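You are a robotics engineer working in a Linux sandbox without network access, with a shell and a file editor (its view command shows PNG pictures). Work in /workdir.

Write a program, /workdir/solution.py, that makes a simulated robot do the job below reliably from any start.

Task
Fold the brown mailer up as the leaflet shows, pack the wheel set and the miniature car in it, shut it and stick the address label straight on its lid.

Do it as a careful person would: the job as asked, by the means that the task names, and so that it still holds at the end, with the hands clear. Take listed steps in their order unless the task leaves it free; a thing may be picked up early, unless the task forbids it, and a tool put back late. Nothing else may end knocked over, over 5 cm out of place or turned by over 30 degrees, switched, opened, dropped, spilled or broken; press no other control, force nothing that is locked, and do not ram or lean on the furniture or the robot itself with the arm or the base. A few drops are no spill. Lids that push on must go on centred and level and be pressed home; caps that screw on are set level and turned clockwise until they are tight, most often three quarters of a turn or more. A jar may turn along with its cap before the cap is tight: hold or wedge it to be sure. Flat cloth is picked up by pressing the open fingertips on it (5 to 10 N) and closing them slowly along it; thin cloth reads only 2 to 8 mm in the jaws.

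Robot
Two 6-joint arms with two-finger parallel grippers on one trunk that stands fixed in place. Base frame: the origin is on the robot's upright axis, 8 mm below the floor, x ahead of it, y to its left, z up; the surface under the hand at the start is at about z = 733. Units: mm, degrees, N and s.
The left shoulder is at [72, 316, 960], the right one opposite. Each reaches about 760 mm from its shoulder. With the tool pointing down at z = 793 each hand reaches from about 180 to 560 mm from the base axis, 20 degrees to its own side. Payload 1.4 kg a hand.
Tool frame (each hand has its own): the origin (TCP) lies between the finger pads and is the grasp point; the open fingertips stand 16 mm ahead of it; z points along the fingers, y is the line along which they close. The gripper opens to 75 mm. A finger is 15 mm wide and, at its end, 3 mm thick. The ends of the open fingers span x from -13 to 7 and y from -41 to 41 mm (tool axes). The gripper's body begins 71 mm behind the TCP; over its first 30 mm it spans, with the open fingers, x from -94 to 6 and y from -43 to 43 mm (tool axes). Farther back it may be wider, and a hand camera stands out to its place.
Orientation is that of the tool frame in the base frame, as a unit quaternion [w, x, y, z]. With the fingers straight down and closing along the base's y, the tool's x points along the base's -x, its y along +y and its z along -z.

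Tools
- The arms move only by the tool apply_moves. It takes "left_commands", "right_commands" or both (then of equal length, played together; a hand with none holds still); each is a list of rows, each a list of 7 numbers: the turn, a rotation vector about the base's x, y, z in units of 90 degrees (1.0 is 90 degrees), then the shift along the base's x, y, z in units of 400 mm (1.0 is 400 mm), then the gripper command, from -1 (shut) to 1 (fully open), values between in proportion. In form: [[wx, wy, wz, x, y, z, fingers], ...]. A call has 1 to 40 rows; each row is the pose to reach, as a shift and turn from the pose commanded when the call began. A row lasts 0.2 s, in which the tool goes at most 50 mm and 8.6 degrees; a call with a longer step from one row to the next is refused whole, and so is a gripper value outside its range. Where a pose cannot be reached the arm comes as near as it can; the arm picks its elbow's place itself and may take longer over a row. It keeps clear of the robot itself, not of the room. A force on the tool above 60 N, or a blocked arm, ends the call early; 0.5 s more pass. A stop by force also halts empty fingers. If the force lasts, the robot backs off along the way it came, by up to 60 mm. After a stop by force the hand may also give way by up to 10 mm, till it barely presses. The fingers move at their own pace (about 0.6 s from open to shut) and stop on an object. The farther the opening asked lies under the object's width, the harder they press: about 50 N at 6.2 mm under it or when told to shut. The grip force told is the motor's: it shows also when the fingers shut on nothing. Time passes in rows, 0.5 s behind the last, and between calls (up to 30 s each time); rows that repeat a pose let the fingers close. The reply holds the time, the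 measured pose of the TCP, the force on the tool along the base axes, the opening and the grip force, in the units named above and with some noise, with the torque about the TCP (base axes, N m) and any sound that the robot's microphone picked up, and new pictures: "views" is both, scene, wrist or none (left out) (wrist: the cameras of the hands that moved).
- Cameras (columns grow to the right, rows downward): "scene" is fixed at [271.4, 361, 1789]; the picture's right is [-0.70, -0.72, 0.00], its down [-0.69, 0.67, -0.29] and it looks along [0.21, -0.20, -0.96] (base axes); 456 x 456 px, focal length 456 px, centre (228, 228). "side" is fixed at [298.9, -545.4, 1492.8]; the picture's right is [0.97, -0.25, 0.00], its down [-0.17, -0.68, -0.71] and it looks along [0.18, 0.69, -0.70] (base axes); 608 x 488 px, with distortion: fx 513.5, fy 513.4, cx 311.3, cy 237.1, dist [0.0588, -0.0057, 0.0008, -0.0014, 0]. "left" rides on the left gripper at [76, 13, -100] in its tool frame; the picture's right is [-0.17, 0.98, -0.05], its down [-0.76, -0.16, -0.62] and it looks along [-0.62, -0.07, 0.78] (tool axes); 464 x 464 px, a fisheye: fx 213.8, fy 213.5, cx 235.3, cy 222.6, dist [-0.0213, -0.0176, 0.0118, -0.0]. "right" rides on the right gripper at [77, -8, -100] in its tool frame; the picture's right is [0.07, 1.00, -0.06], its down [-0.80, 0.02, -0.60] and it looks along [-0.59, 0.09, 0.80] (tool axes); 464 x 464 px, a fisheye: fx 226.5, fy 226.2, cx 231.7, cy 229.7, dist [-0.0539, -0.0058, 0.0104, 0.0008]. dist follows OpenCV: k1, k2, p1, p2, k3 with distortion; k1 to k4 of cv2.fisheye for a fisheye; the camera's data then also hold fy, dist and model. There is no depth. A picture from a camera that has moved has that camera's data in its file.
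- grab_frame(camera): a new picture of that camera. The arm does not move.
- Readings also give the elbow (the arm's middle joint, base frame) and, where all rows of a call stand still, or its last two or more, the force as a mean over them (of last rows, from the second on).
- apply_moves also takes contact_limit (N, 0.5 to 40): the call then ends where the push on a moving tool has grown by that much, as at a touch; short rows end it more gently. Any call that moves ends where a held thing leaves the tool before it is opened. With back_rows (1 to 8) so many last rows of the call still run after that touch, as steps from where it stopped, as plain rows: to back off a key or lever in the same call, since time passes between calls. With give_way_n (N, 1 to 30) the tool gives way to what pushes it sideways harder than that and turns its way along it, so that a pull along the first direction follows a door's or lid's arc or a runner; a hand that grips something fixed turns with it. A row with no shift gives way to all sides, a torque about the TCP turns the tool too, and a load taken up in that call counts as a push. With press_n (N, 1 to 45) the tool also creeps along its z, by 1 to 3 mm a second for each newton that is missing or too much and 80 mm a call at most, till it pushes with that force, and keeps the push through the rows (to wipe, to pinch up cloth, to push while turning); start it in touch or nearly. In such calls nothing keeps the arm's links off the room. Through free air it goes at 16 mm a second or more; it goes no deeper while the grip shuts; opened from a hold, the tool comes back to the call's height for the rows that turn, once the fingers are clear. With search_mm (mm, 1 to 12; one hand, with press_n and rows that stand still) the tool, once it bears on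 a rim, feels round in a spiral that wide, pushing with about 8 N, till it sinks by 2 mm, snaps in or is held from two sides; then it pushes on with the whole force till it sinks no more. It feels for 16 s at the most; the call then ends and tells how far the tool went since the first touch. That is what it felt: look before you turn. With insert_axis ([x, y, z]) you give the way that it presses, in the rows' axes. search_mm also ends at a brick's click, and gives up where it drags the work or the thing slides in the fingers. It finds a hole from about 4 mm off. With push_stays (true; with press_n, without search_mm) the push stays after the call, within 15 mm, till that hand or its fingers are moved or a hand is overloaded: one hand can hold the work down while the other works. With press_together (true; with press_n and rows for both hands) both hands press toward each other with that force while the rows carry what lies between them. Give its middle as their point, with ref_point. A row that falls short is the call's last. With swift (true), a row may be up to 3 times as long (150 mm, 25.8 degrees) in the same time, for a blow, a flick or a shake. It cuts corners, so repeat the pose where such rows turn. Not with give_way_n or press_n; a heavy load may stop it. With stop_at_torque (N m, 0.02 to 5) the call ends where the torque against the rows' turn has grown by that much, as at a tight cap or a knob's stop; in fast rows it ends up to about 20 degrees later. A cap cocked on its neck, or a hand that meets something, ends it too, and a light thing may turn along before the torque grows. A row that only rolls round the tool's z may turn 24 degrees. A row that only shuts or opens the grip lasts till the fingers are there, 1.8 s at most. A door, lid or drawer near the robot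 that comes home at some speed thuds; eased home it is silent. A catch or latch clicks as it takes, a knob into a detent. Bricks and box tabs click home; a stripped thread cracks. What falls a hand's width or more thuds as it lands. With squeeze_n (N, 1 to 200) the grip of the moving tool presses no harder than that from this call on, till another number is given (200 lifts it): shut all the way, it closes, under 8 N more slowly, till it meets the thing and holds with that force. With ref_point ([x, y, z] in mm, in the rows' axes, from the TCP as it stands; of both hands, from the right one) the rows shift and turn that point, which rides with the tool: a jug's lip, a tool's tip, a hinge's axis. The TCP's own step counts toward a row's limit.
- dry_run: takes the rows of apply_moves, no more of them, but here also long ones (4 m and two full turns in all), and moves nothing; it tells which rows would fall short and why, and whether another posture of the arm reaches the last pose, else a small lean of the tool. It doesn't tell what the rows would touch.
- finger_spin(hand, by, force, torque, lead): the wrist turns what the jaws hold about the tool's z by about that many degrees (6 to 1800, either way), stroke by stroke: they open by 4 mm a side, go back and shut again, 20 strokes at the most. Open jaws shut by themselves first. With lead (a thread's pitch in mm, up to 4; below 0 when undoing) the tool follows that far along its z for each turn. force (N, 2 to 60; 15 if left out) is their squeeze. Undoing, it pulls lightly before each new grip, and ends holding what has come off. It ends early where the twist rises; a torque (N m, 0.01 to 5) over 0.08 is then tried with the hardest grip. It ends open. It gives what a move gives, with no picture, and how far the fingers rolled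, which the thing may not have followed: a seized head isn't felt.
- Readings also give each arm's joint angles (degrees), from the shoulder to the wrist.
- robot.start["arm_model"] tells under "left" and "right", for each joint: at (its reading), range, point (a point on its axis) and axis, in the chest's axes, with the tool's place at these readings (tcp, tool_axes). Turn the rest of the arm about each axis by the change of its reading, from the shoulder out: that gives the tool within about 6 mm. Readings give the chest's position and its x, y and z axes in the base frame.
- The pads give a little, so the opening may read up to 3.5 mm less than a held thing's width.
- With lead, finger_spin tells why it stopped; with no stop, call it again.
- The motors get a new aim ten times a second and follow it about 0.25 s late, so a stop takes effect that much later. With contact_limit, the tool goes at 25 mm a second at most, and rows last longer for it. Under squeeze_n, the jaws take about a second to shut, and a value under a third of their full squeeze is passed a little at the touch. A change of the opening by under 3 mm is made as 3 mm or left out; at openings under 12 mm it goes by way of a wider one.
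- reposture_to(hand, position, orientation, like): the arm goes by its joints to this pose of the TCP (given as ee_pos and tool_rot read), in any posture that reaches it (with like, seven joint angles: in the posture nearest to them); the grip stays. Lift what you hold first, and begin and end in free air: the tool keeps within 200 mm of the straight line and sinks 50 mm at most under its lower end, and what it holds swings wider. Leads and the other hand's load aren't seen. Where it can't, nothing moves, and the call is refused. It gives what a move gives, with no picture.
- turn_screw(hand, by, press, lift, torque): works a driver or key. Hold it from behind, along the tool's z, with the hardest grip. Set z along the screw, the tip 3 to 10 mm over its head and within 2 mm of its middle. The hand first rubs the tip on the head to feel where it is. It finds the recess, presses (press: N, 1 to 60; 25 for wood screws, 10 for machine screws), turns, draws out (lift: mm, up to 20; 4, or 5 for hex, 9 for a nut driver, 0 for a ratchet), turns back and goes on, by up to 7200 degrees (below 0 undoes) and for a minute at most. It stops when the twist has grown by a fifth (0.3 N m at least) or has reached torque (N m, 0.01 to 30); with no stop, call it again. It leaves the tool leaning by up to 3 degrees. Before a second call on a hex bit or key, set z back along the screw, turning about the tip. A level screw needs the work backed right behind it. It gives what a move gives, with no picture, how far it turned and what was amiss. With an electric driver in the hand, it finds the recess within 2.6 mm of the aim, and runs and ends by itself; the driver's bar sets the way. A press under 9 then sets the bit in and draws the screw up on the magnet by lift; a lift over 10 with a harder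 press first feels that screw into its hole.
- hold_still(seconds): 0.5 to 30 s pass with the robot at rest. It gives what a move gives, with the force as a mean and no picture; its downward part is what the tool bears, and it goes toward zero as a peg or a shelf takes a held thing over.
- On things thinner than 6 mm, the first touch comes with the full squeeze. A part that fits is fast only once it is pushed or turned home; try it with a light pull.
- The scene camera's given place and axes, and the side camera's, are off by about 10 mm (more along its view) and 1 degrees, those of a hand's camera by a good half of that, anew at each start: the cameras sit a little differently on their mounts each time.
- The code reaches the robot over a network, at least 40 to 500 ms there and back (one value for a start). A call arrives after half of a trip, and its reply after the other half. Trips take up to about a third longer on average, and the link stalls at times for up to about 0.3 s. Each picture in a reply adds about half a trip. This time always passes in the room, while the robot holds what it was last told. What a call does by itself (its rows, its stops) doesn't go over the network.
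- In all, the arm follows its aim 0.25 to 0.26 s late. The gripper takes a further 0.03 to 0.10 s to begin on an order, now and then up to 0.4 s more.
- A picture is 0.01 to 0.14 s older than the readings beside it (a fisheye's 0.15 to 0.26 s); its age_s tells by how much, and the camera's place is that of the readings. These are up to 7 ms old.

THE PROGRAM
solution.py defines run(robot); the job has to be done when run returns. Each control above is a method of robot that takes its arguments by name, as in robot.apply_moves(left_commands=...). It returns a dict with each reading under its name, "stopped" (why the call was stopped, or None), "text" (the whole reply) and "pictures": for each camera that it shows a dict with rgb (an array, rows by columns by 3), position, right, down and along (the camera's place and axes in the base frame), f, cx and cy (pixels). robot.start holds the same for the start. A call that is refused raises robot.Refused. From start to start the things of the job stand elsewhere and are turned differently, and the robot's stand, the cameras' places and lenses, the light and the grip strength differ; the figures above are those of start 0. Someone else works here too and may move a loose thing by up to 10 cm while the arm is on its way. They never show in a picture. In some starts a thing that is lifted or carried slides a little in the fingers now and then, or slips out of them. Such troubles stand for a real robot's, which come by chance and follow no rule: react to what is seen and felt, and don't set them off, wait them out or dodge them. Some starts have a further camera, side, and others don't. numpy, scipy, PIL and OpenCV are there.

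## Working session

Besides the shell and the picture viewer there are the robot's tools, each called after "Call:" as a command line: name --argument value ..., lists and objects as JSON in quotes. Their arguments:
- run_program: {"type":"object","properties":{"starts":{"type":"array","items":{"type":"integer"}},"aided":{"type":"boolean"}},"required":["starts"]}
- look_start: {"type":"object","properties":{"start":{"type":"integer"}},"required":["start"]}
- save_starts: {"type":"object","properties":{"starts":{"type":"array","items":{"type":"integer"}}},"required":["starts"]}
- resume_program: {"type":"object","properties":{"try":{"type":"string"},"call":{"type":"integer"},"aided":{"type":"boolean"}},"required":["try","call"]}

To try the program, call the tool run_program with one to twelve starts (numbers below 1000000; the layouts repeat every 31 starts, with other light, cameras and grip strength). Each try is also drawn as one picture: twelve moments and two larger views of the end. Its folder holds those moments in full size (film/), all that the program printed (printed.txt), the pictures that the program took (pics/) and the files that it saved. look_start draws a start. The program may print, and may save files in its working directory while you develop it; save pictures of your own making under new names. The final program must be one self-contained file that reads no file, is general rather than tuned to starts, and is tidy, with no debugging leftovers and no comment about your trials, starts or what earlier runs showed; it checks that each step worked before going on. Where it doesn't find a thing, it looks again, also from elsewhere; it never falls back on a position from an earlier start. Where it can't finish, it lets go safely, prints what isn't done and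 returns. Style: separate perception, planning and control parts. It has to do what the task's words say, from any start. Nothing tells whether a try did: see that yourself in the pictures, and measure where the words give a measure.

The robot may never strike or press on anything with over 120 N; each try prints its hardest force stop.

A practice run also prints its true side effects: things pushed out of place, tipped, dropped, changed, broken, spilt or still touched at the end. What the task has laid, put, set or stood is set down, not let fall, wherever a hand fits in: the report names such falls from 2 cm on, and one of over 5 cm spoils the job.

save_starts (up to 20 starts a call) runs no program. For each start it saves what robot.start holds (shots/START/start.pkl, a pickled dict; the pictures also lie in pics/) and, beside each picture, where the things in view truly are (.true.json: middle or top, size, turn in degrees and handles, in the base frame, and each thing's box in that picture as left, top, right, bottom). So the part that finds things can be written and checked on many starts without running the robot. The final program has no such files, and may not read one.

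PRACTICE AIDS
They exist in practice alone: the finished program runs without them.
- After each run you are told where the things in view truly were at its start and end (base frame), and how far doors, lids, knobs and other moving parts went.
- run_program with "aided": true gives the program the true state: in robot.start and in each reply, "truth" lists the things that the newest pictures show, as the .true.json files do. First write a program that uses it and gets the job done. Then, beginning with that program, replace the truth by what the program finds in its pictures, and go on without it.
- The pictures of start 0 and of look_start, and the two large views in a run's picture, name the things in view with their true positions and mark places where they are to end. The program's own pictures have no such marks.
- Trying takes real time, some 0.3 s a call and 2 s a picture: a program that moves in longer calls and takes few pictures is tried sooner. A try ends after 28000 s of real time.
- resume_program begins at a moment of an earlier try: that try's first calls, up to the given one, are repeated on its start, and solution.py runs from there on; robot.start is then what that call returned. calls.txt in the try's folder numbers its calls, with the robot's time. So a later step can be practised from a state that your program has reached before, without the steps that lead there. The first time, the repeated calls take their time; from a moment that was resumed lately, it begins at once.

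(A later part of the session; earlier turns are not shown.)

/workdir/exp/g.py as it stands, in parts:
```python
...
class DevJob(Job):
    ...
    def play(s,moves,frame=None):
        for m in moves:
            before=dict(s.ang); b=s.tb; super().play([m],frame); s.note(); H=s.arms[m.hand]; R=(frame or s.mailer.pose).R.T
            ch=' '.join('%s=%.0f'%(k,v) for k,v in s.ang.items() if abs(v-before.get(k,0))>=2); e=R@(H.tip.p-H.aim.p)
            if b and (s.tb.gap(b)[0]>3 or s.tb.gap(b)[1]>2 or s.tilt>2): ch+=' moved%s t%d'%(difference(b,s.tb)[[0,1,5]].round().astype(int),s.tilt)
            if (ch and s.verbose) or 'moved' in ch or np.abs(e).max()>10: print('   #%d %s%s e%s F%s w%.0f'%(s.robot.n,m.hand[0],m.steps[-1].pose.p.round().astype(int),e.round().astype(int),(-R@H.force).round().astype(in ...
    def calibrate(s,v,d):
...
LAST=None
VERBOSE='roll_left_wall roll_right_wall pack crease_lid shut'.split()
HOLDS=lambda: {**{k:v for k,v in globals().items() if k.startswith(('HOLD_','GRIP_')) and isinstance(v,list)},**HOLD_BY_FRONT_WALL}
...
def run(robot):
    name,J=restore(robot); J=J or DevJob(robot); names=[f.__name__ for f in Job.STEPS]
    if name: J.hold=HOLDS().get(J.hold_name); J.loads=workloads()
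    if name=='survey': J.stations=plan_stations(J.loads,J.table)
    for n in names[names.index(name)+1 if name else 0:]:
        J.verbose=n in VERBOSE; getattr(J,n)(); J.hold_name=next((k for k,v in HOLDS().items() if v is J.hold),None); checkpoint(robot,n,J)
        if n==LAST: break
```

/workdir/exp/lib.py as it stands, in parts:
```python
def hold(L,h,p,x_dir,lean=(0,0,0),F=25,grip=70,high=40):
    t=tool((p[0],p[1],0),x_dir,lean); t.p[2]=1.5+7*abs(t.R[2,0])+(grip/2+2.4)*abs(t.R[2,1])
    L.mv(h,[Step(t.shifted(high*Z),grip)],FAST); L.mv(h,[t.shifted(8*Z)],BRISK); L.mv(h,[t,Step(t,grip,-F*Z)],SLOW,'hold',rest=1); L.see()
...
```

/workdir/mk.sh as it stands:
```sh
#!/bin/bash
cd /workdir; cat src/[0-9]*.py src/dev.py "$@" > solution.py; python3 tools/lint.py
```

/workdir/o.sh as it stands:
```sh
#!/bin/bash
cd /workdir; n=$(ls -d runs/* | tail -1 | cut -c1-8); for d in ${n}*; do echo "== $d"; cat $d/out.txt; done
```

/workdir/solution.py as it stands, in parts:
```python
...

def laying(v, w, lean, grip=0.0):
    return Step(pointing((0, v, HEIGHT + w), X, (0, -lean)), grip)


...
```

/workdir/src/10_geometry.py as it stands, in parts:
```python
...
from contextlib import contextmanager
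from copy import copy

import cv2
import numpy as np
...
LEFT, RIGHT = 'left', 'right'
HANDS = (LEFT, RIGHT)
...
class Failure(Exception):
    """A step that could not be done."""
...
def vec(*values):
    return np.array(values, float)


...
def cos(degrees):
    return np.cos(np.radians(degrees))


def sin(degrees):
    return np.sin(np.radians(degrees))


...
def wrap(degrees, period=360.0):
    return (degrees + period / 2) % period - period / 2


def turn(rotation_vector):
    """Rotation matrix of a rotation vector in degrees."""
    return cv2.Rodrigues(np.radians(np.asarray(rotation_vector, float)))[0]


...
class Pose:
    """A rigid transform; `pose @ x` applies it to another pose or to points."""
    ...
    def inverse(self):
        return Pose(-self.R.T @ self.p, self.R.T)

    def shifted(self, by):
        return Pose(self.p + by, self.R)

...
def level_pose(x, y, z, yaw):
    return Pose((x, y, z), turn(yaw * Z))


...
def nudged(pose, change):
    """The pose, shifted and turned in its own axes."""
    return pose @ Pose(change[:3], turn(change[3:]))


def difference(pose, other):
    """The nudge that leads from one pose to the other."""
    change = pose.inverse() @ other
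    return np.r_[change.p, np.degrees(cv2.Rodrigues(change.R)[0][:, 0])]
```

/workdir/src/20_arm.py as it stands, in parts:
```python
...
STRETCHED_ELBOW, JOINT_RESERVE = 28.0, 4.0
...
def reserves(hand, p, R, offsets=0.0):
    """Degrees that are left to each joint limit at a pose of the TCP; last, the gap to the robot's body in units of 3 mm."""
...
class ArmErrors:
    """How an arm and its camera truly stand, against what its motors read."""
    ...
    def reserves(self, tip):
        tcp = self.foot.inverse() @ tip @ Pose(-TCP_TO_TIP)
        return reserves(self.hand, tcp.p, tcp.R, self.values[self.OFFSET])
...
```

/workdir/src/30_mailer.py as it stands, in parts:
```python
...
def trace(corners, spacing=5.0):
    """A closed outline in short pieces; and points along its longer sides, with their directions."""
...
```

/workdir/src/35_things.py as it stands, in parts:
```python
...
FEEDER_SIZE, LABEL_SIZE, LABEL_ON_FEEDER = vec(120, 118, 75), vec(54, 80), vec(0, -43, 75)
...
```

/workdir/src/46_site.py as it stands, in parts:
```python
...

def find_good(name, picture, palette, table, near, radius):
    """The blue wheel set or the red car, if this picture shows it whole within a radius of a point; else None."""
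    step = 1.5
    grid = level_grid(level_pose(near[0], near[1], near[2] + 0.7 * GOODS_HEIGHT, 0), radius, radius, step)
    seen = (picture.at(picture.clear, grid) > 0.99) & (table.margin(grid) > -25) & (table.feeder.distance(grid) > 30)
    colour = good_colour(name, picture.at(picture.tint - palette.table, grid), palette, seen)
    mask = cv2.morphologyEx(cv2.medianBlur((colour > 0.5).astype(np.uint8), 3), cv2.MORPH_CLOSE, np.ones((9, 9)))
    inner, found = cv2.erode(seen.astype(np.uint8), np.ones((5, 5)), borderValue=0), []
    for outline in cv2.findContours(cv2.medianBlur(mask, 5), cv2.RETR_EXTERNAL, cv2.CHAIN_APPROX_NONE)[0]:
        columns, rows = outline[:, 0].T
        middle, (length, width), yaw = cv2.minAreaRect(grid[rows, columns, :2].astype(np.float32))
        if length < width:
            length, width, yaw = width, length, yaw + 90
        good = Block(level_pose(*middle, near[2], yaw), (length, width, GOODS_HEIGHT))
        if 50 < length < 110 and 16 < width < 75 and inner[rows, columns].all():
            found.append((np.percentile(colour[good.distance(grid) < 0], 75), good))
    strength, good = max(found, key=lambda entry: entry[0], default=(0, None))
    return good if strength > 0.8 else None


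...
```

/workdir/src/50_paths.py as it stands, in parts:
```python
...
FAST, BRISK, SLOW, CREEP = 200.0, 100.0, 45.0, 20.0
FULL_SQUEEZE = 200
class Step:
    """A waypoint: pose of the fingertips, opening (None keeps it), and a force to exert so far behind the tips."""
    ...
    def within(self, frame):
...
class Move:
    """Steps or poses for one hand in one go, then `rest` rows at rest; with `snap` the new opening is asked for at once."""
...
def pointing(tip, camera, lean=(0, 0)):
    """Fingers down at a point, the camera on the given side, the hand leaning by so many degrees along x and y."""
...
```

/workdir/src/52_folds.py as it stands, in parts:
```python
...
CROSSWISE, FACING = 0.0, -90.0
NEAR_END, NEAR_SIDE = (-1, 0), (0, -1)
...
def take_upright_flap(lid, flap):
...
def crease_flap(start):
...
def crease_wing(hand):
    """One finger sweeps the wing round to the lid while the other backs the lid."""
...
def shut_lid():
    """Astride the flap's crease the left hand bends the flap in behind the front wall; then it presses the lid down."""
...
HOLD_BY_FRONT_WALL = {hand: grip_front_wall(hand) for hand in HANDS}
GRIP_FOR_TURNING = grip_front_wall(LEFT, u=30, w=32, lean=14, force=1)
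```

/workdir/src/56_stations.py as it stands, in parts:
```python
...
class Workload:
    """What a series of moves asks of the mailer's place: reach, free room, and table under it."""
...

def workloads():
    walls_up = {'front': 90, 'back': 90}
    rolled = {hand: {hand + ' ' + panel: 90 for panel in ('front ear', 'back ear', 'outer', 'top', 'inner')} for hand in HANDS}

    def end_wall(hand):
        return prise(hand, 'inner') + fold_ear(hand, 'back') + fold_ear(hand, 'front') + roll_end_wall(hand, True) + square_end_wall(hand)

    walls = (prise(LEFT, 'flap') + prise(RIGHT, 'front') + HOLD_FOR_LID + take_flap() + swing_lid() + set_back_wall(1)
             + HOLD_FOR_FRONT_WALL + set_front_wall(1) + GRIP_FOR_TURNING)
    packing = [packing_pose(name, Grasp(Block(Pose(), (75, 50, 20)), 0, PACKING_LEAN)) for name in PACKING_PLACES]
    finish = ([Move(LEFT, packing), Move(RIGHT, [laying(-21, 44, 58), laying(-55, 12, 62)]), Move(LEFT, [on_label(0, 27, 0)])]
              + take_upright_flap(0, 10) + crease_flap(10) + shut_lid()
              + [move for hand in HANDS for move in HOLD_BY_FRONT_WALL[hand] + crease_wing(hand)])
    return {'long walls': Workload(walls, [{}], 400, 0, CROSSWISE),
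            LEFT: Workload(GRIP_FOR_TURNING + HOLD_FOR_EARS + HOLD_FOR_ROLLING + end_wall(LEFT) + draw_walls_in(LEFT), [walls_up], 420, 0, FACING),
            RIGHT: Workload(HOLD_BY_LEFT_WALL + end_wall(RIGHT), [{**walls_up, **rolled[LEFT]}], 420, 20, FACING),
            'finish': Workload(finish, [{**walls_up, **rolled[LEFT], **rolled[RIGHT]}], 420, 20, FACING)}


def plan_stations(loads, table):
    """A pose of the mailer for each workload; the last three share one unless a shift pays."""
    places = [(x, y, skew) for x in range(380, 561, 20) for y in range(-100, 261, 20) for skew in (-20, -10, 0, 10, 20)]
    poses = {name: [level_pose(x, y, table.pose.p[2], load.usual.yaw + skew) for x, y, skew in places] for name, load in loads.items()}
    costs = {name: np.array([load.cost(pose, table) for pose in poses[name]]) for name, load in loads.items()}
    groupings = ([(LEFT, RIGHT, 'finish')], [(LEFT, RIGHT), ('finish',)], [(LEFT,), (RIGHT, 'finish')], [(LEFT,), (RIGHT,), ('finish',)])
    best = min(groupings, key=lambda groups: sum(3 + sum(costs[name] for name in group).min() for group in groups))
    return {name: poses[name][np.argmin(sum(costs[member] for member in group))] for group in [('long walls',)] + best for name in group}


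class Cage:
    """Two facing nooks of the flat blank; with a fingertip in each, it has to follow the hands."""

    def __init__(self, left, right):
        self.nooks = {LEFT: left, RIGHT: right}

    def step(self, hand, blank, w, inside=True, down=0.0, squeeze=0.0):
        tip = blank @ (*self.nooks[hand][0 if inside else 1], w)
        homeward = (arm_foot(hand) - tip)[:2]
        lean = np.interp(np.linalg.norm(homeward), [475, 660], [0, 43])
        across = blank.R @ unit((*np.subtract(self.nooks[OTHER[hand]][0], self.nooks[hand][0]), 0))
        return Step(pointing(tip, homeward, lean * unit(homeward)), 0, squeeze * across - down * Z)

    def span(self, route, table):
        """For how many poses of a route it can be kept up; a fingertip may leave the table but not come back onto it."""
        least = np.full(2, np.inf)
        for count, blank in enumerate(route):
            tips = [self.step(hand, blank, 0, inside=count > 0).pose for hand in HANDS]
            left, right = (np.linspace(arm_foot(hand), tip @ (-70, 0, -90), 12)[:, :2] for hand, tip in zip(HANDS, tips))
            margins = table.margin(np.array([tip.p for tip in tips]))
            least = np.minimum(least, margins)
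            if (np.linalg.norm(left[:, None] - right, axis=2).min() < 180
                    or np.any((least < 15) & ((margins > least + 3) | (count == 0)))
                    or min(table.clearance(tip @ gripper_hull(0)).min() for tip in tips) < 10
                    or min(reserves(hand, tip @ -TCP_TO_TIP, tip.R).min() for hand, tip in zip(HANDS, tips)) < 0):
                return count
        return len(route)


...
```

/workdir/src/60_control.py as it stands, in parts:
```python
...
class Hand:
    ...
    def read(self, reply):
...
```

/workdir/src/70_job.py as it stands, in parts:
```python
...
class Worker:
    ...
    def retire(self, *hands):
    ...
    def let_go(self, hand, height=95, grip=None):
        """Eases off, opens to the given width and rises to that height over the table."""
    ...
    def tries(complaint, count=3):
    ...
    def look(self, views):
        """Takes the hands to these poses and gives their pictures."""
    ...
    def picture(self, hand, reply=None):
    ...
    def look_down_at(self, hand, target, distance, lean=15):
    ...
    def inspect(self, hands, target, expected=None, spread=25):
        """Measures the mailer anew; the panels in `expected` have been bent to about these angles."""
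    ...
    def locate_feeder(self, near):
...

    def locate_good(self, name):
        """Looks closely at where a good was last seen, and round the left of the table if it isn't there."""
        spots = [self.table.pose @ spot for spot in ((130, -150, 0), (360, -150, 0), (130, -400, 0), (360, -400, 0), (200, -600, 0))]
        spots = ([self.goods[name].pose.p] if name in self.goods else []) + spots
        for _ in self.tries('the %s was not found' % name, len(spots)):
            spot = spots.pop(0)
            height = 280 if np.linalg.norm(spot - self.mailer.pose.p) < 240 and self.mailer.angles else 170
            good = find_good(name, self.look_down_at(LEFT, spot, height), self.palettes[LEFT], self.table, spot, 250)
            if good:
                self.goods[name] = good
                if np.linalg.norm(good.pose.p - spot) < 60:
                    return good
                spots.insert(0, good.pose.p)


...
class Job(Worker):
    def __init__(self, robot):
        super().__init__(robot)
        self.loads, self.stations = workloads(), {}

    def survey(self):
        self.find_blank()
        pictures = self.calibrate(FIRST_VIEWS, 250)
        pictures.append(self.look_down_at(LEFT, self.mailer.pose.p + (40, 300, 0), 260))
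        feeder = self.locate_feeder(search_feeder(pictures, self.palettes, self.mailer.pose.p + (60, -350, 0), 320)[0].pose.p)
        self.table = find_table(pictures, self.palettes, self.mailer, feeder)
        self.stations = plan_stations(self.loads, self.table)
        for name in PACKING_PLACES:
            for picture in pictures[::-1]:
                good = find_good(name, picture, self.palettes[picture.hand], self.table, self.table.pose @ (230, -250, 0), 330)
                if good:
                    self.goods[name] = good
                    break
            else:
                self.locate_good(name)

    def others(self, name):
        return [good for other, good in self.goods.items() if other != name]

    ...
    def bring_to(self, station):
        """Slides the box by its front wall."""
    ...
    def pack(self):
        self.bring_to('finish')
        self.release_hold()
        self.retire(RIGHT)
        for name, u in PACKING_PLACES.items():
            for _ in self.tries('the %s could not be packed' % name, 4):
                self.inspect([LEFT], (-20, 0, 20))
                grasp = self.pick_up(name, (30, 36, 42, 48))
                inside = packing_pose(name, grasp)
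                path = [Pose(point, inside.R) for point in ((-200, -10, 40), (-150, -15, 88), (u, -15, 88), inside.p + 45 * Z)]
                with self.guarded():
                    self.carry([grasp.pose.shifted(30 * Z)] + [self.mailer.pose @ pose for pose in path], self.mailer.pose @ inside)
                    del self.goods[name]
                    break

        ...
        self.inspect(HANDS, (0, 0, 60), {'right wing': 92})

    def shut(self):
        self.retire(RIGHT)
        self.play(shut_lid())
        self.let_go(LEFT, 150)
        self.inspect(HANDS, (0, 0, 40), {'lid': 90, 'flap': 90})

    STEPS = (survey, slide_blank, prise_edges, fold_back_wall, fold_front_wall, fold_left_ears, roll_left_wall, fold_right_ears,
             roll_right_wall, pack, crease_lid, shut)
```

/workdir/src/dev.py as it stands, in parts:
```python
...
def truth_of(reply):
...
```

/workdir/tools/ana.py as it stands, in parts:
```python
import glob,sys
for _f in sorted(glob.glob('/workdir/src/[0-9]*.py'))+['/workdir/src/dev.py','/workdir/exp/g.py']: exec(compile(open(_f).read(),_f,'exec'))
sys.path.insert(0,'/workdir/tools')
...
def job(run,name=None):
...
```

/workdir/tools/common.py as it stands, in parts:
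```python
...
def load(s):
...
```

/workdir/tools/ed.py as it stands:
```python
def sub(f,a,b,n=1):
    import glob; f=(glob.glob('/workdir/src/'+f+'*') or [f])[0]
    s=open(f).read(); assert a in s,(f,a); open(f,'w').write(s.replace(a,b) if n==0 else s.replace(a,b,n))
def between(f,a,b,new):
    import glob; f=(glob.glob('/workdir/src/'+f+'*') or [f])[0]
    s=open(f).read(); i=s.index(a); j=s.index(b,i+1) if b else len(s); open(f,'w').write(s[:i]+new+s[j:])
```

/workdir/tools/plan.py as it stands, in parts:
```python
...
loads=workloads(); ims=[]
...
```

```bash
cd /workdir && cat > /tmp/e.py <<'E'
exec(open('tools/ed.py').read())
sub('10_','from copy import copy\n','from copy import copy\nfrom itertools import product\n')
sub('46_','def find_good(','''def fit_label(picture, pose, steps):
    """The label's pose near a guess, searched in these steps (shift and turn), and the share of its outline that shows."""
    corners = np.array([(x, y, 0) for x, y in ((-1, -1), (1, -1), (1, 1), (-1, 1))]) * (*LABEL_SIZE / 2, 0)
    _, outline, tangents = trace(corners)
    paper = cv2.morphologyEx(cv2.GaussianBlur(picture.rgb[..., 2], (0, 0), 0.7), cv2.MORPH_CLOSE, np.ones((5, 5)))

    def across(trial, gap):
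        return picture.at(paper, trial @ (outline + gap * np.cross(tangents, Z) * vec(-1, 1)[:, None, None]))

    changes = np.unique(np.array(list(product((-1, 0, 1), repeat=6))) * steps, axis=0)
    for scale in np.repeat((1, 0.5, 0.25, 0.12, 0.06), 2):
        pose = max((nudged(pose, scale * change) for change in changes), key=lambda trial: np.sum((1, -1) @ across(trial, 1 + 6 * scale)))
    inside, outside = across(pose, 2.5)
    return pose, np.mean(outside < 0.7 * inside)


def find_good(''')
between('54_','def laying(',None,'''LABEL_PLACE = Pose((0, 0, 63))
PINCH_POINT = vec(0, -27, 0)


class Pinch:
    """The right fingers on the label's free end: the camera on one side, the hand swung aside in the plane of the jaws.

    Its moves are given in the frame of the label as it lies flat, on the feeder or on the lid.
    """

    def __init__(self, side, swing, tilt):
        self.tilt, self.lowest = tilt, 12 + 0.3 * max(side * swing, 0)
        self.awkwardness = abs(swing) / 3 + tilt / 2 - 2 * side
        self.hold = pointing(PINCH_POINT, side * X, (0, -90)) @ Pose(R=turn(side * swing * Y))

    @staticmethod
    def label_at(v, w, tilt):
        return Pose((0, v, w), turn(-tilt * X)) @ Pose(-PINCH_POINT)

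    def at(self, v, w, tilt, grip=0.0):
        """The lower fingertip at this place."""
        return Step(self.label_at(v, w, tilt) @ self.hold.shifted(grip / 2 * Z), grip)

    def peel(self):
        """The lower finger comes up from under the overhang, so that the label bends and isn't pushed end on."""
        under = 4 + 12 * sin(self.tilt) / cos(self.tilt)
        wide = (under + 9) / cos(self.tilt)
        return [Move(RIGHT, [self.at(-38, 40, self.tilt, wide)], FAST), Move(RIGHT, [self.at(-46, 5, self.tilt, wide)], BRISK),
                Move(RIGHT, [self.at(v, -under, self.tilt, wide) for v in (-44, -28)], rest=1),
                Move(RIGHT, [self.at(-16 - 10 * cos(self.tilt), 10 * sin(self.tilt), self.tilt)], CREEP, rest=4, squeeze_n=FULL_SQUEEZE),
                Move(RIGHT, [self.at(-28, 55, self.tilt)], CREEP), Move(RIGHT, [self.at(-28, 95, self.tilt)])]

    def show(self):
        return [Move(RIGHT, [self.at(-15, 62, 32)], BRISK, rest=4)]

    def lay(self):
        path = [self.at(PINCH_POINT[1] + w ** 2 / 120, w, 27 + w / 8) for w in np.linspace(42, self.lowest, 4)]
        return [Move(RIGHT, path, rest=1), *press_label(0, 28, -25)[:2]]

    def leave(self):
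        path = [self.at(PINCH_POINT[1] + self.lowest ** 2 / 120 - back, self.lowest, 28, 8) for back in (0, 24)]
        return [Move(RIGHT, path[:1], rest=3), Move(RIGHT, path[1:], CREEP), Move(RIGHT, [path[1].pose.shifted((130, 10, 50))], BRISK)]

    def correct(self, seen):
        """Takes in where the label is seen while it is shown; gives how far it sat askew in the fingers."""
        aside, ahead, *_, skew = difference(self.shown, seen)
        self.hold = level_pose(aside, ahead, 0, skew).inverse() @ self.hold
        return abs(skew)

    shown = label_at(-15, 62, 36)


def plan_pinch(arm, label, place=None):
    """The squarest pinch that the arm reaches on the feeder and, if that is given, at the label's place on the lid."""
    def cost(pinch):
        poses = [label @ step.pose for move in pinch.peel()[1:-1] for step in move.steps]
        poses += [place @ step.pose for move in pinch.lay()[:1] + pinch.leave()[:2] for step in move.steps] if place else []
        return pinch.awkwardness + 5 * max(JOINT_RESERVE + 2 - min(arm.reserves(pose).min() for pose in poses), 0)

    return min((Pinch(*values) for values in product((1, -1), range(-60, 61, 10), (32, 40, 48, 55))), key=cost)


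def press_label(u, v, lean):
    def at(w, force=0.0):
        return Step(pointing((u, v, w), NEAR_SIDE, (lean, 0)), 0, -force * Z)

    return [Move(LEFT, [at(18)], BRISK), Move(LEFT, [at(0), at(0, 8)], rest=2), Move(LEFT, [at(0), at(18)], BRISK)]


SMOOTH_LABEL = [move for u, v in ((0, 33), (0, 20), (0, 7), (0, -7), (0, -20), (0, -33), (20, -33), (20, 0), (20, 33), (-20, 33), (-20, 0), (-20, -33))
                for move in press_label(u, v, -15)]
''')
between('56_','def workloads():','    walls_up','def workloads(pinch):\n')
between('56_','    finish = (','    return {','''    packing = ([Move(LEFT, packing)] + take_upright_flap(0, 10) + crease_flap(10)
               + [move for hand in HANDS for move in HOLD_BY_FRONT_WALL[hand] + crease_wing(hand)])
    closing = shut_lid() + [Move(move.hand, [step.within(LABEL_PLACE) for step in move.steps]) for move in pinch.lay() + pinch.leave()[:2]]
    box = {**walls_up, **rolled[LEFT], **rolled[RIGHT]}
''')
between('56_',"            'finish': Workload",'\n\n',"""            'packing': Workload(packing, [box], 420, 20, FACING),
            'closing': Workload(GRIP_FOR_TURNING + closing, [box], 440, 20, FACING)}""")
between('56_','def plan_stations(','class Cage','''def plan_stations(loads, table):
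    """A pose of the mailer for each workload; one that follows another keeps its pose unless a shift pays."""
    places = list(product(range(380, 561, 20), range(-100, 261, 20), range(-20, 41, 10)))
    poses = {name: [level_pose(x, y, table.pose.p[2], load.usual.yaw + skew) for x, y, skew in places] for name, load in loads.items()}
    costs = {name: np.array([load.cost(pose, table) for pose in poses[name]]) for name, load in loads.items()}
    first, *later = loads
    groupings = [np.split(np.array(later), 1 + np.flatnonzero(shifts)) for shifts in product((0, 1), repeat=len(later) - 1)]
    best = min(groupings, key=lambda groups: sum(3 + sum(costs[name] for name in group).min() for group in groups))
    return {name: poses[name][np.argmin(sum(costs[member] for member in group))] for group in [[first]] + best for name in group}


''')
sub('70_',"self.loads, self.stations = workloads(), {}","self.loads, self.stations = {}, {}")
sub('70_',"        self.stations = plan_stations(self.loads, self.table)\n","        self.plan()\n")
sub('70_',"    def others(self, name):","""    def plan(self):
        self.loads = workloads(plan_pinch(self.arms[RIGHT].errors, self.table.feeder.pose @ Pose(LABEL_ON_FEEDER)))
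        self.stations = plan_stations(self.loads, self.table)

    def others(self, name):""")
sub('70_',"self.bring_to('finish')","self.bring_to('packing')")
sub('70_',"    def shut(self):\n","    def shut(self):\n        self.bring_to('closing')\n")
sub('70_',"    def locate_good(self, name):",'''    def locate_label(self):
        for attempt in self.tries('there is no label on the feeder'):
            self.table.feeder = self.locate_feeder(self.table.feeder.pose.p)
            guess = self.table.feeder.pose @ Pose(LABEL_ON_FEEDER)
            label, share = fit_label(self.look_down_at(RIGHT, guess.p, 90 + 30 * attempt, 0), guess, LEVEL_SEARCH)
            if share > 0.5:
                return label

    def look_at_lid(self):
        """The left camera looks from over the lid's middle, where a bend of the label doesn't seem a skew."""
        view = pointing((0, 45, 170), NEAR_SIDE)
        return self.look({LEFT: self.mailer.pose @ view})[0]

    def locate_good(self, name):''')
between('70_',"    STEPS = (",None,'''    def stick_label(self):
        self.retire(LEFT)
        pinch = self.fetch_label()
        place = self.mailer.pose @ LABEL_PLACE
        self.play(pinch.lay() + pinch.leave(), place)

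    def fetch_label(self):
        """Peels the label off and holds it square over the lid."""
        for _ in self.tries('the label could not be taken from the feeder'):
            label, place = self.locate_label(), self.mailer.pose @ LABEL_PLACE
            pinch = plan_pinch(self.arms[RIGHT].errors, label, place)
            self.play(pinch.peel(), label)
            for _ in range(4):
                self.play(pinch.show(), place)
                seen, share = fit_label(self.look_at_lid(), place @ pinch.shown, FREE_SEARCH)
                print('shown', difference(place @ pinch.shown, seen), share)
                if share < 0.6:
                    break
                if pinch.correct(place.inverse() @ seen) < 1:
                    return pinch
            self.retire(LEFT)

    def smooth_label(self):
        place = self.mailer.pose @ LABEL_PLACE
        self.let_go(LEFT)
        self.retire(RIGHT)
        self.play(SMOOTH_LABEL, place)
        self.inspect([LEFT], (0, 0, 40))
        seen, share = fit_label(self.look_at_lid(), self.mailer.pose @ LABEL_PLACE, LEVEL_SEARCH)
        print('stuck', difference(self.mailer.pose @ LABEL_PLACE, seen), share)
        if share < 0.8 or abs(wrap(seen.yaw - self.mailer.pose.yaw)) > 4:
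            raise Failure('the label does not lie straight on the lid')

    STEPS = (survey, slide_blank, prise_edges, fold_back_wall, fold_front_wall, fold_left_ears, roll_left_wall, fold_right_ears,
             roll_right_wall, pack, crease_lid, shut, stick_label, smooth_label)
''')
sub('46_','def fit_label(','LEVEL_SEARCH, FREE_SEARCH = vec(6, 6, 0, 0, 0, 5), vec(6, 6, 4, 5, 0, 6)\n\n\ndef fit_label(')
sub('exp/g.py',"""J.hold=HOLDS().get(J.hold_name); J.loads=workloads()
    if name=='survey': J.stations=plan_stations(J.loads,J.table)""","""J.hold=HOLDS().get(J.hold_name)
    if name=='survey' or name and 'closing' not in J.stations: J.plan()""")
sub('exp/g.py',"            if (ch and s.verbose)","""            t=truth_of(s.robot.moved)[0].get('address label')
            if t and s.verbose and frame and frame.p[2]>s.table_height+50: ch+=' label%s %.0f t%d'%((frame.inverse()@(s.W@t['centre'])).round().astype(int),t['yaw']+s.W.yaw-frame.yaw,t['tilt'])
            if (ch and s.verbose)""")
sub('exp/g.py',"VERBOSE='roll_left_wall roll_right_wall pack crease_lid shut'","VERBOSE='stick_label'")
E
python3 /tmp/e.py && ./mk.sh exp/g.py; cat tools/plan.py; cat > /tmp/a.py <<'E'
exec(open('tools/ana.py').read())
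from common import load
import time
J=job('072'); t0=time.time(); J.plan(); print(time.time()-t0, {n:(p.p[:2],round(p.yaw),round(J.loads[n].cost(p,J.table))) for n,p in J.stations.items()},J.mailer.pose.p,J.mailer.pose.yaw)
old=Pinch.__init__
def ini(s,*a): old(s,*a); s.a=a
Pinch.__init__=ini
for s in range(31):
    d,T=load(s); t=T.get('address label')
    F=level_pose(*t['centre'],t['yaw']); p=plan_pinch(ArmErrors(RIGHT),F); print(s,p.a,'%.0f'%min(ArmErrors(RIGHT).reserves(F@st.pose).min() for m in p.peel() for st in m.steps),end='; ')
E
python3 /tmp/a.py
```

```text
exec(open('/workdir/tools/ana.py').read())
Ls=pickle.load(open('/workdir/layouts.pkl','rb'))
Ls[4]['t']=(224,448,719,0); Ls[26]['t']=(205,596,717,14); Ls[13]['t']=(280,560,731,9)
loads=workloads(); ims=[]
def setup(s):
    L=Ls[s]; return level_pose(*L['b']),Table(level_pose(*L['t']),460,Block(level_pose(*L['f']),FEEDER_SIZE)),{n:Block(level_pose(*g[0]),g[1]) for n,g in L['goods'].items()}
for s in map(int,sys.argv[1:]):
    b,tb,goods=setup(s); t=time.time(); S=plan_stations(loads,tb); t1=time.time()
    try: K=plan_strokes(b,S['long walls'],tb)
    except Failure as e: print(s,e); K=[]
    print(s,*['%d,%d,%.0f:%.0f'%(*p.p[:2],p.yaw,loads[n].cost(p,tb)) for n,p in S.items()],'|',[len(k[1]) for k in K],'%.0f'%min([tb.clearance(p@FLAT_OUTLINE).min() for k in K for p in k[1]]+[999]),'t %.1f %.1f'%(t1-t,time.time()-t1),
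      [(lambda g: g and g.lean)(plan_grasp(ArmErrors(LEFT),g,[o for o in goods.values() if o is not g],(30,36,42,48,20,10))) for g in goods.values()])
4.414290189743042 {'long walls': (array([420.,   0.]), 10, 1), np.str_('left'): (array([420.,  40.]), -90, 0), np.str_('right'): (array([420.,  40.]), -90, 0), np.str_('packing'): (array([440.,   0.]), -90, 0), np.str_('closing'): (array([420., 100.]), -90, 2)} [404.5  41.2 720.9] -84.66034260241778
0 (1, 0, 32) 41; 1 (1, 0, 32) 27; 2 (-1, 0, 32) 37; 3 (1, 0, 32) 10; 4 (1, 0, 32) 8; 5 (1, 0, 32) 34; 6 (1, 0, 32) 41; 7 (1, 0, 32) 38; 8 (1, -10, 32) 7; 9 (-1, 0, 32) 43; 10 (1, 0, 32) 45; 11 (1, 0, 32) 16; 12 (1, 0, 32) 5; 13 (1, 0, 32) 36; 14 (-1, 0, 32) 40; 15 (1, 0, 32) 24; 16 (-1, 0, 32) 15; 17 (1, 0, 32) 25; 18 (1, 0, 32) 16; 19 (1, 10, 32) 6; 20 (1, 0, 32) 39; 21 (1, 0, 32) 10; 22 (1, 0, 32) 11; 23 (1, 10, 40) 6; 24 (1, 0, 48) 8; 25 (-1, 0, 40) 6; 26 (1, 0, 32) 44; 27 (1, 0, 32) 25; 28 (1, 0, 32) 30; 29 (1, 40, 48) 8; 30 (1, 0, 55) 8; Traceback (most recent call last):
  File "/workdir/tools/lint.py", line 2, in <module>
    src=open('/workdir/solution.py').read(); G={}; exec(compile(src,'solution.py','exec'),G); G['workloads']()
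                                                                                              ~~~~~~~~~~~~~~^^
TypeError: workloads() missing 1 required positional argument: 'pinch'
```

```bash
cd /workdir && sed -i "s/G\['workloads'\]()/G['workloads'](G['Pinch'](1,0,32))/" tools/lint.py && python3 - <<'E'
exec(open('tools/ed.py').read())
sub('56_',"np.split(np.array(later), 1","np.split(np.array(later, object), 1")
E
./mk.sh exp/g.py
```

```text
(no output)
```

Call:
resume_program --try "072_start4" --call 336 --aided true

```text
start 4: the program ran to its end; ended at 899 s after 58 calls; force stops 0; side effects: none; picture: runs/073_start4/film.png
truly, at the start (base frame, mm): brown mailer middle [443.0, -83.0, 720.0], turned 84.0 degrees; wheel set middle [380.0, 141.0, 727.0], turned -25.0 degrees; brown mailer inside top [439.0, -83.0, 722.0], turned 84.0 degrees; miniature car middle [541.0, 326.0, 728.0], turned 157.0 degrees; address label middle [382.0, -356.0, 794.0], turned -125.0 degrees; brown mailer left lid wing middle [264.0, -165.0, 720.0], turned to 0.0 degrees (shut 90.0, open 0.0); brown mailer left back ear middle [348.0, -182.0, 720.0], turned to 0.0 degrees (shut 90.0, open 0.0); brown mailer lid middle [275.0, -65.0, 720.0], turned to -0.0 degrees (shut 90.0, open 0.0); brown mailer back wall middle [358.0, -74.0, 720.0], turned to -0.0 degrees (shut 90.0, open 0.0); brown mailer right lid wing middle [286.0, 35.0, 720.0], turned to 0.0 degrees (shut 90.0, open 0.0); brown mailer left outer wall middle [430.0, -203.0, 720.0], turned to -0.0 degrees (shut 90.0, open 0.0); brown mailer tuck flap middle [196.0, -56.0, 720.0], turned to -0.0 degrees (shut 90.0, open 0.0); brown mailer left wall top middle [426.0, -237.0,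 720.0], turned to 0.0 degrees (shut 90.0, open 0.0); brown mailer left inner wall middle [422.0, -271.0, 720.0], turned to 0.0 degrees (shut 90.0, open 0.0); brown mailer right back ear middle [372.0, 34.0, 720.0], turned to 0.0 degrees (shut 90.0, open 0.0); label feeder middle [417.0, -381.0, 756.0], turned -125.0 degrees
truly, at the end (base frame, mm): brown mailer middle [412.0, 41.0, 720.0], turned -85.0 degrees; brown mailer inside top [416.0, 42.0, 722.0], turned -85.0 degrees; address label middle [398.0, 37.0, 783.0], turned -85.0 degrees; brown mailer lid middle [412.0, 41.0, 781.0], turned to 91.3 degrees (shut 90.0, open 0.0); brown mailer back wall middle [465.0, 46.0, 752.0], turned to 91.2 degrees (shut 90.0, open 0.0); brown mailer left wall top middle [405.0, 126.0, 784.0], turned to 83.5 degrees (shut 90.0, open 0.0); brown mailer right wall top middle [419.0, -44.0, 784.0], turned to 83.2 degrees (shut 90.0, open 0.0); brown mailer left lid wing middle [407.0, 116.0, 758.0], turned to 94.2 degrees (shut 90.0, open 0.0); brown mailer right lid wing middle [420.0, -34.0, 758.0], turned to 93.4 degrees (shut 90.0, open 0.0); brown mailer left inner wall middle [405.0, 122.0, 753.0], turned to 95.8 degrees (shut 90.0, open 0.0); brown mailer right back ear middle [448.0, -41.0, 750.0], turned to 89.5 degrees (shut 90.0, open 0.0); brown mailer right inner wall middle [419.0, -40.0, 753.0], turned to 96.1 degrees (shut 90.0, open 0.0); brown mailer tuck flap middle [361.0, 37.0, 751.0], turned to 88.3 degrees (shut 90.0, open 0.0); brown mailer left outer wall middle [405.0, 129.0, 752.0], turned to 89.6 degrees (shut 90.0, open 0.0); brown mailer front wall middle [358.0, 37.0, 751.0], turned to 89.2 degrees (shut 90.0, open 0.0); brown mailer right outer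 wall middle [419.0, -47.0, 752.0], turned to 89.6 degrees (shut 90.0, open 0.0)
truly, parts that move: brown mailer left lid wing turns from 90 (shut) to 0 (open) degrees: 0 at the start, -7.7 to 161.9 on the way, 94.2 at the end; brown mailer left back ear turns from 90 (shut) to 0 (open) degrees: 0 at the start, 0 to 89.9 on the way, 89.5 at the end; brown mailer lid turns from 90 (shut) to 0 (open) degrees: -0 at the start, -33.5 to 91.5 on the way, 91.3 at the end; brown mailer back wall turns from 90 (shut) to 0 (open) degrees: -0 at the start, -0 to 91.2 on the way, 91.2 at the end; brown mailer right lid wing turns from 90 (shut) to 0 (open) degrees: 0 at the start, -1.3 to 160.5 on the way, 93.4 at the end; brown mailer left outer wall turns from 90 (shut) to 0 (open) degrees: -0 at the start, -0 to 90.4 on the way, 89.6 at the end; brown mailer tuck flap turns from 90 (shut) to 0 (open) degrees: -0 at the start, -16.4 to 123.8 on the way, 88.3 at the end; brown mailer left wall top turns from 90 (shut) to 0 (open) degrees: 0 at the start, 0 to 84.4 on the way, 83.5 at the end
```

```bash
cd /workdir && ./o.sh | cut -c1-200
```

```text
== runs/073_start4
resumed shut 072_start4 0.20
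feeder score 0.82
   #340 r[  0 -32  50] e[ 1 -1  0] F[ 1  1 -2] w24  label[-2  1 -1] 1 t0
   #341 r[  0 -40  15] e[ 0  0 -1] F[-1  0 -1] w24  label[-2  1 -1] 1 t0
   #342 r[  0 -22  -1] e[2 0 0] F[0 0 0] w24  label[-2  1 -1] 1 t0
   #343 r[  0 -24   5] e[1 1 2] F[1 0 0] w0  label[-2  1  6] 1 t0
   #344 r[  0 -28  55] e[0 0 0] F[-1 -1  1] w0  label[-3 -9 38] 1 t37
   #345 r[  0 -28  95] e[0 0 0] F[ 0 -1  1] w0  label[-3 -9 78] 1 t36
   #346 r[  0 -15  62] e[-1  1  1] F[-2  0 -1] w0  label[-4  5 46] 0 t37
shown [-3.  10.1  1.4 -8.4  0.1  0.7] 0.8653846153846154
   #348 r[  3 -33  23] e[ 1  0 -1] F[-5  1  0] w0  label[  2 -11  14] 0 t19
   #349 l[ 0 28 18] e[ 0 -1 -3] F[-1 -2  1] w0  label[  2 -11  14] 0 t19
   #350 l[ 0 28  0] e[ 0 -1  3] F[  0   1 -10] w0  label[  2 -12  14] 0 t31
   #351 r[  3 -31  26] e[ 1  0 -2] F[0 0 0] w9  label[  2 -12  13] 0 t33
   #352 r[  3 -55  26] e[ 1 -1 -3] F[ 1 -1  1] w9  label[  2 -15   0] 0 t3
   #353 r[133 -45  76] e[ 0  0 -1] F[2 0 1] w9  label[  2 -15   0] 0 t3
== checkpoint stick_label call 353 t=842
 #393 fit 189/219 [-4.  -1.9 -0. ]
stuck [  6.7 -10.1   0.    0.    0.   -0.3] 1.0
== checkpoint smooth_label call 394 t=899
```

```bash
cd /workdir && ls runs/073*/pics/*.png && python3 tools/mont.py /tmp/m.png 3 1.0 $(ls runs/073*/pics/*.png | tail -4 | sed -n '1p;2p;4p')
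```

```text
runs/073_start4/pics/395_left.png
runs/073_start4/pics/395_right.png
runs/073_start4/pics/397_right.png
runs/073_start4/pics/398_right.png
runs/073_start4/pics/407_left.png
runs/073_start4/pics/454_left.png
runs/073_start4/pics/455_left.png
```

View /tmp/m.png

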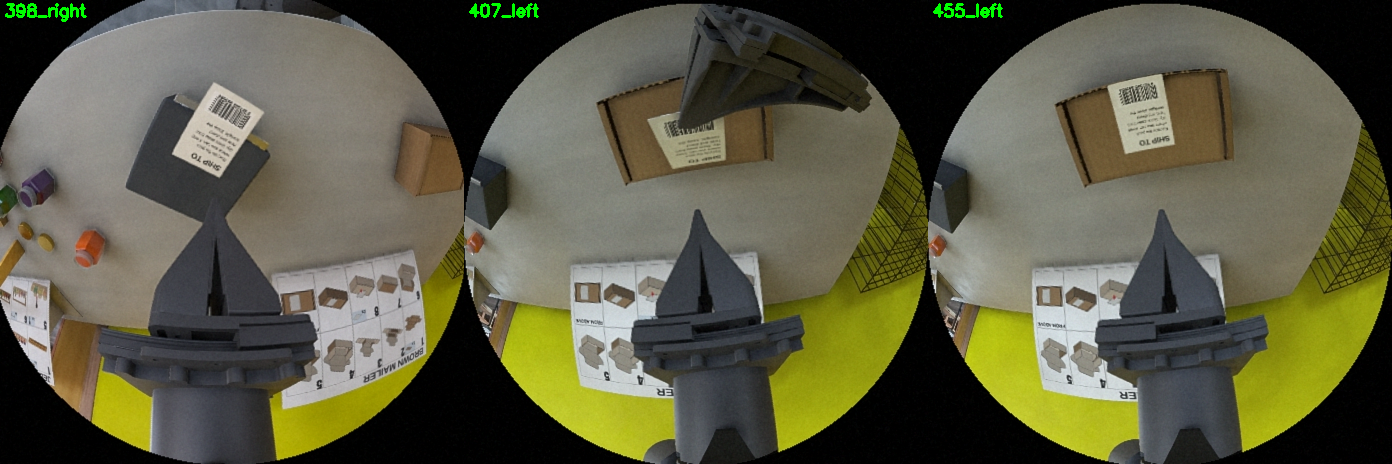

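```bash
cd /workdir && cat > /tmp/e.py <<'E'
exec(open('tools/ed.py').read())
between('46_','LEVEL_SEARCH, FREE','    corners =','''def fit_label(picture, pose):
    """The label's pose near a guess and in the same plane, and the share of its outline that shows."""
''')
sub('46_',"changes = np.unique(np.array(list(product((-1, 0, 1), repeat=6))) * steps, axis=0)","changes = [vec(6 * x, 6 * y, 0, 0, 0, 6 * yaw) for x, y, yaw in product((-1, 0, 1), repeat=3)]")
sub('70_',"guess, LEVEL_SEARCH)","guess)")
between('70_','    def look_at_lid','    def locate_good','''    def sight_label(self, expected):
        """The label against its place on the lid, or None; seen from over the middle, a bend doesn't seem a skew."""
        for height in (170, 200):
            picture, = self.look({LEFT: self.mailer.pose @ pointing((46, 70, height), (-0.6, -0.8))})
            fit = self.fit([picture], self.mailer, {})
            place = (fit.mailer if fit.good else self.mailer).pose @ LABEL_PLACE
            label, share = fit_label(picture, place @ expected)
            print('label', difference(place @ expected, label), share)
            if share > 0.55:
                return place.inverse() @ label
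        return None

''')
between('70_',"                seen, share = fit_label(self.look_at_lid(), place @ pinch","                    return pinch","""                seen = self.sight_label(pinch.shown)
                if not seen:
                    break
                if pinch.correct(seen) < 1:
""")
between('70_',"        self.inspect([LEFT], (0, 0, 40))\n        seen, share","            raise Failure('the label does not lie","""        seen = self.sight_label(Pose())
        if not seen or abs(seen.yaw) > 4:
""")
E
python3 /tmp/e.py && ./mk.sh exp/g.py; ls runs/*/fit_*.pkl | wc -l; for d in runs/06[3-9]* runs/07*; do echo $d $(ls $d/fit_*.pkl 2>/dev/null| wc -l); done
```

```text
58
runs/063_start4 1
runs/064_start4 9
runs/065_start4 15
runs/066_start4 0
runs/067_start4 11
runs/068_start4 2
runs/069_start4 1
runs/070_start4 0
runs/071_start4 10
runs/072_start4 8
runs/073_start4 1
```

```bash
cd /workdir && sed -n '/checkpoint roll_right/,$p' runs/072*/out.txt | cut -c1-130
```

```text
== checkpoint roll_right_wall call 255 t=607
 #259 fit 166/239 [-2.8 -0.3 -0.8]
 #260 wheel [616. 187.] 169 [79. 46.] err [-0.3 -2.1] 0
   #266 l[412  22 733] e[-1  0  0] F[ 1  0 -2] w43  moved[ 0 -8  5] t0
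 #270 fit 177/241 [-2.3 -0.9 -0.5]
 #271 minia [535. 326.] 158 [69. 26.] err [ 4.1 -2.1] 1
== checkpoint pack call 280 t=660
 #281 fit 378/570 [ 1.9 -1.1  0.1]
   #291 l[-35 101 134] e[ 2 -2 14] F[ 2  2 -3] w2 lW=-8 lid=-34 B=85 flap=124 moved[ 1  3 -1] t0
   #292 l[-35   8 173] e[-1  3  2] F[ 0 -2  0] w2 lW=-1 lid=6 B=91 flap=69
   #293 l[-35  26 175] e[0 1 0] F[ 0  0 -1] w51 lid=-2 flap=72
   #298 l[-81  44 123] e[ 2 -2 -3] F[ 1 -2  2] w63 lW=96
   #299 l[-38  48 123] e[-1  1  0] F[ 2  1 -1] w17 lW=162
   #300 l[-81  44 123] e[1 0 0] F[-1  2  0] w62 lW=95
 #304 fit 480/580 [ 2.  -1.1  0.2] lid=2(-1) flap=71(72) lW=92(94)
   #312 r[ 81  44 123] e[ 0  0 -3] F[-3 -2  1] w63 lid=1 rW=90
   #313 r[ 38  48 123] e[3 1 0] F[-1  2 -1] w17 lid=-2 rW=160
   #314 r[ 81  44 123] e[0 0 0] F[0 4 0] w62 rW=94
 #318 fit 519/582 [ 0.7 -1.   0.4] rW=95(94)
== checkpoint crease_lid call 318 t=759
   #321 l[-15  41 163] e[ 1 -7  1] F[-1 -2 -1] w75 lid=1 flap=86
   #322 l[-15  21 155] e[ 1 -7  3] F[-1 -2 -2] w45 lid=10 moved[ 1 -3  0] t0
   #323 l[-15  12 141] e[ 2 -9 10] F[ 0 -1 -2] w45 lid=18 flap=83
   #324 l[-15   4 125] e[ 2 -9 10] F[ 1  0 -2] w50 lid=24 flap=97 moved[ 0 -4  1] t0
   #325 l[-15  -6 112] e[  4 -10   9] F[ 0  0 -4] w50 lid=35 flap=101
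   #326 l[-15 -15  98] e[  5 -10   6] F[ 0 -1 -3] w50 lid=48 flap=103
   #327 l[-15 -19  89] e[  6 -10   4] F[ 0  0 -3] w50 lid=57
   #328 l[-15 -22  78] e[12 -3 13] F[ 2 -1 -5] w50 flap=104 moved[6 7 0] t0
   #329 l[-15 -23  70] e[15  0 13] F[ 0 -1 -5] w50 lid=63 moved[3 3 0] t0
   #330 l[-15 -36  67] e[11  2  9] F[ 0  1 -2] w75 lid=66
   #331 l[-15 -42  60] e[ 1 -2 -1] F[ 1  1 -6] w75 lid=91 flap=88 moved[-11  -2   1] t0
 #336 fit 434/555 [ 1.  -0.8 -0. ] lid=90(92) flap=85(88)
== checkpoint shut call 336 t=798
```

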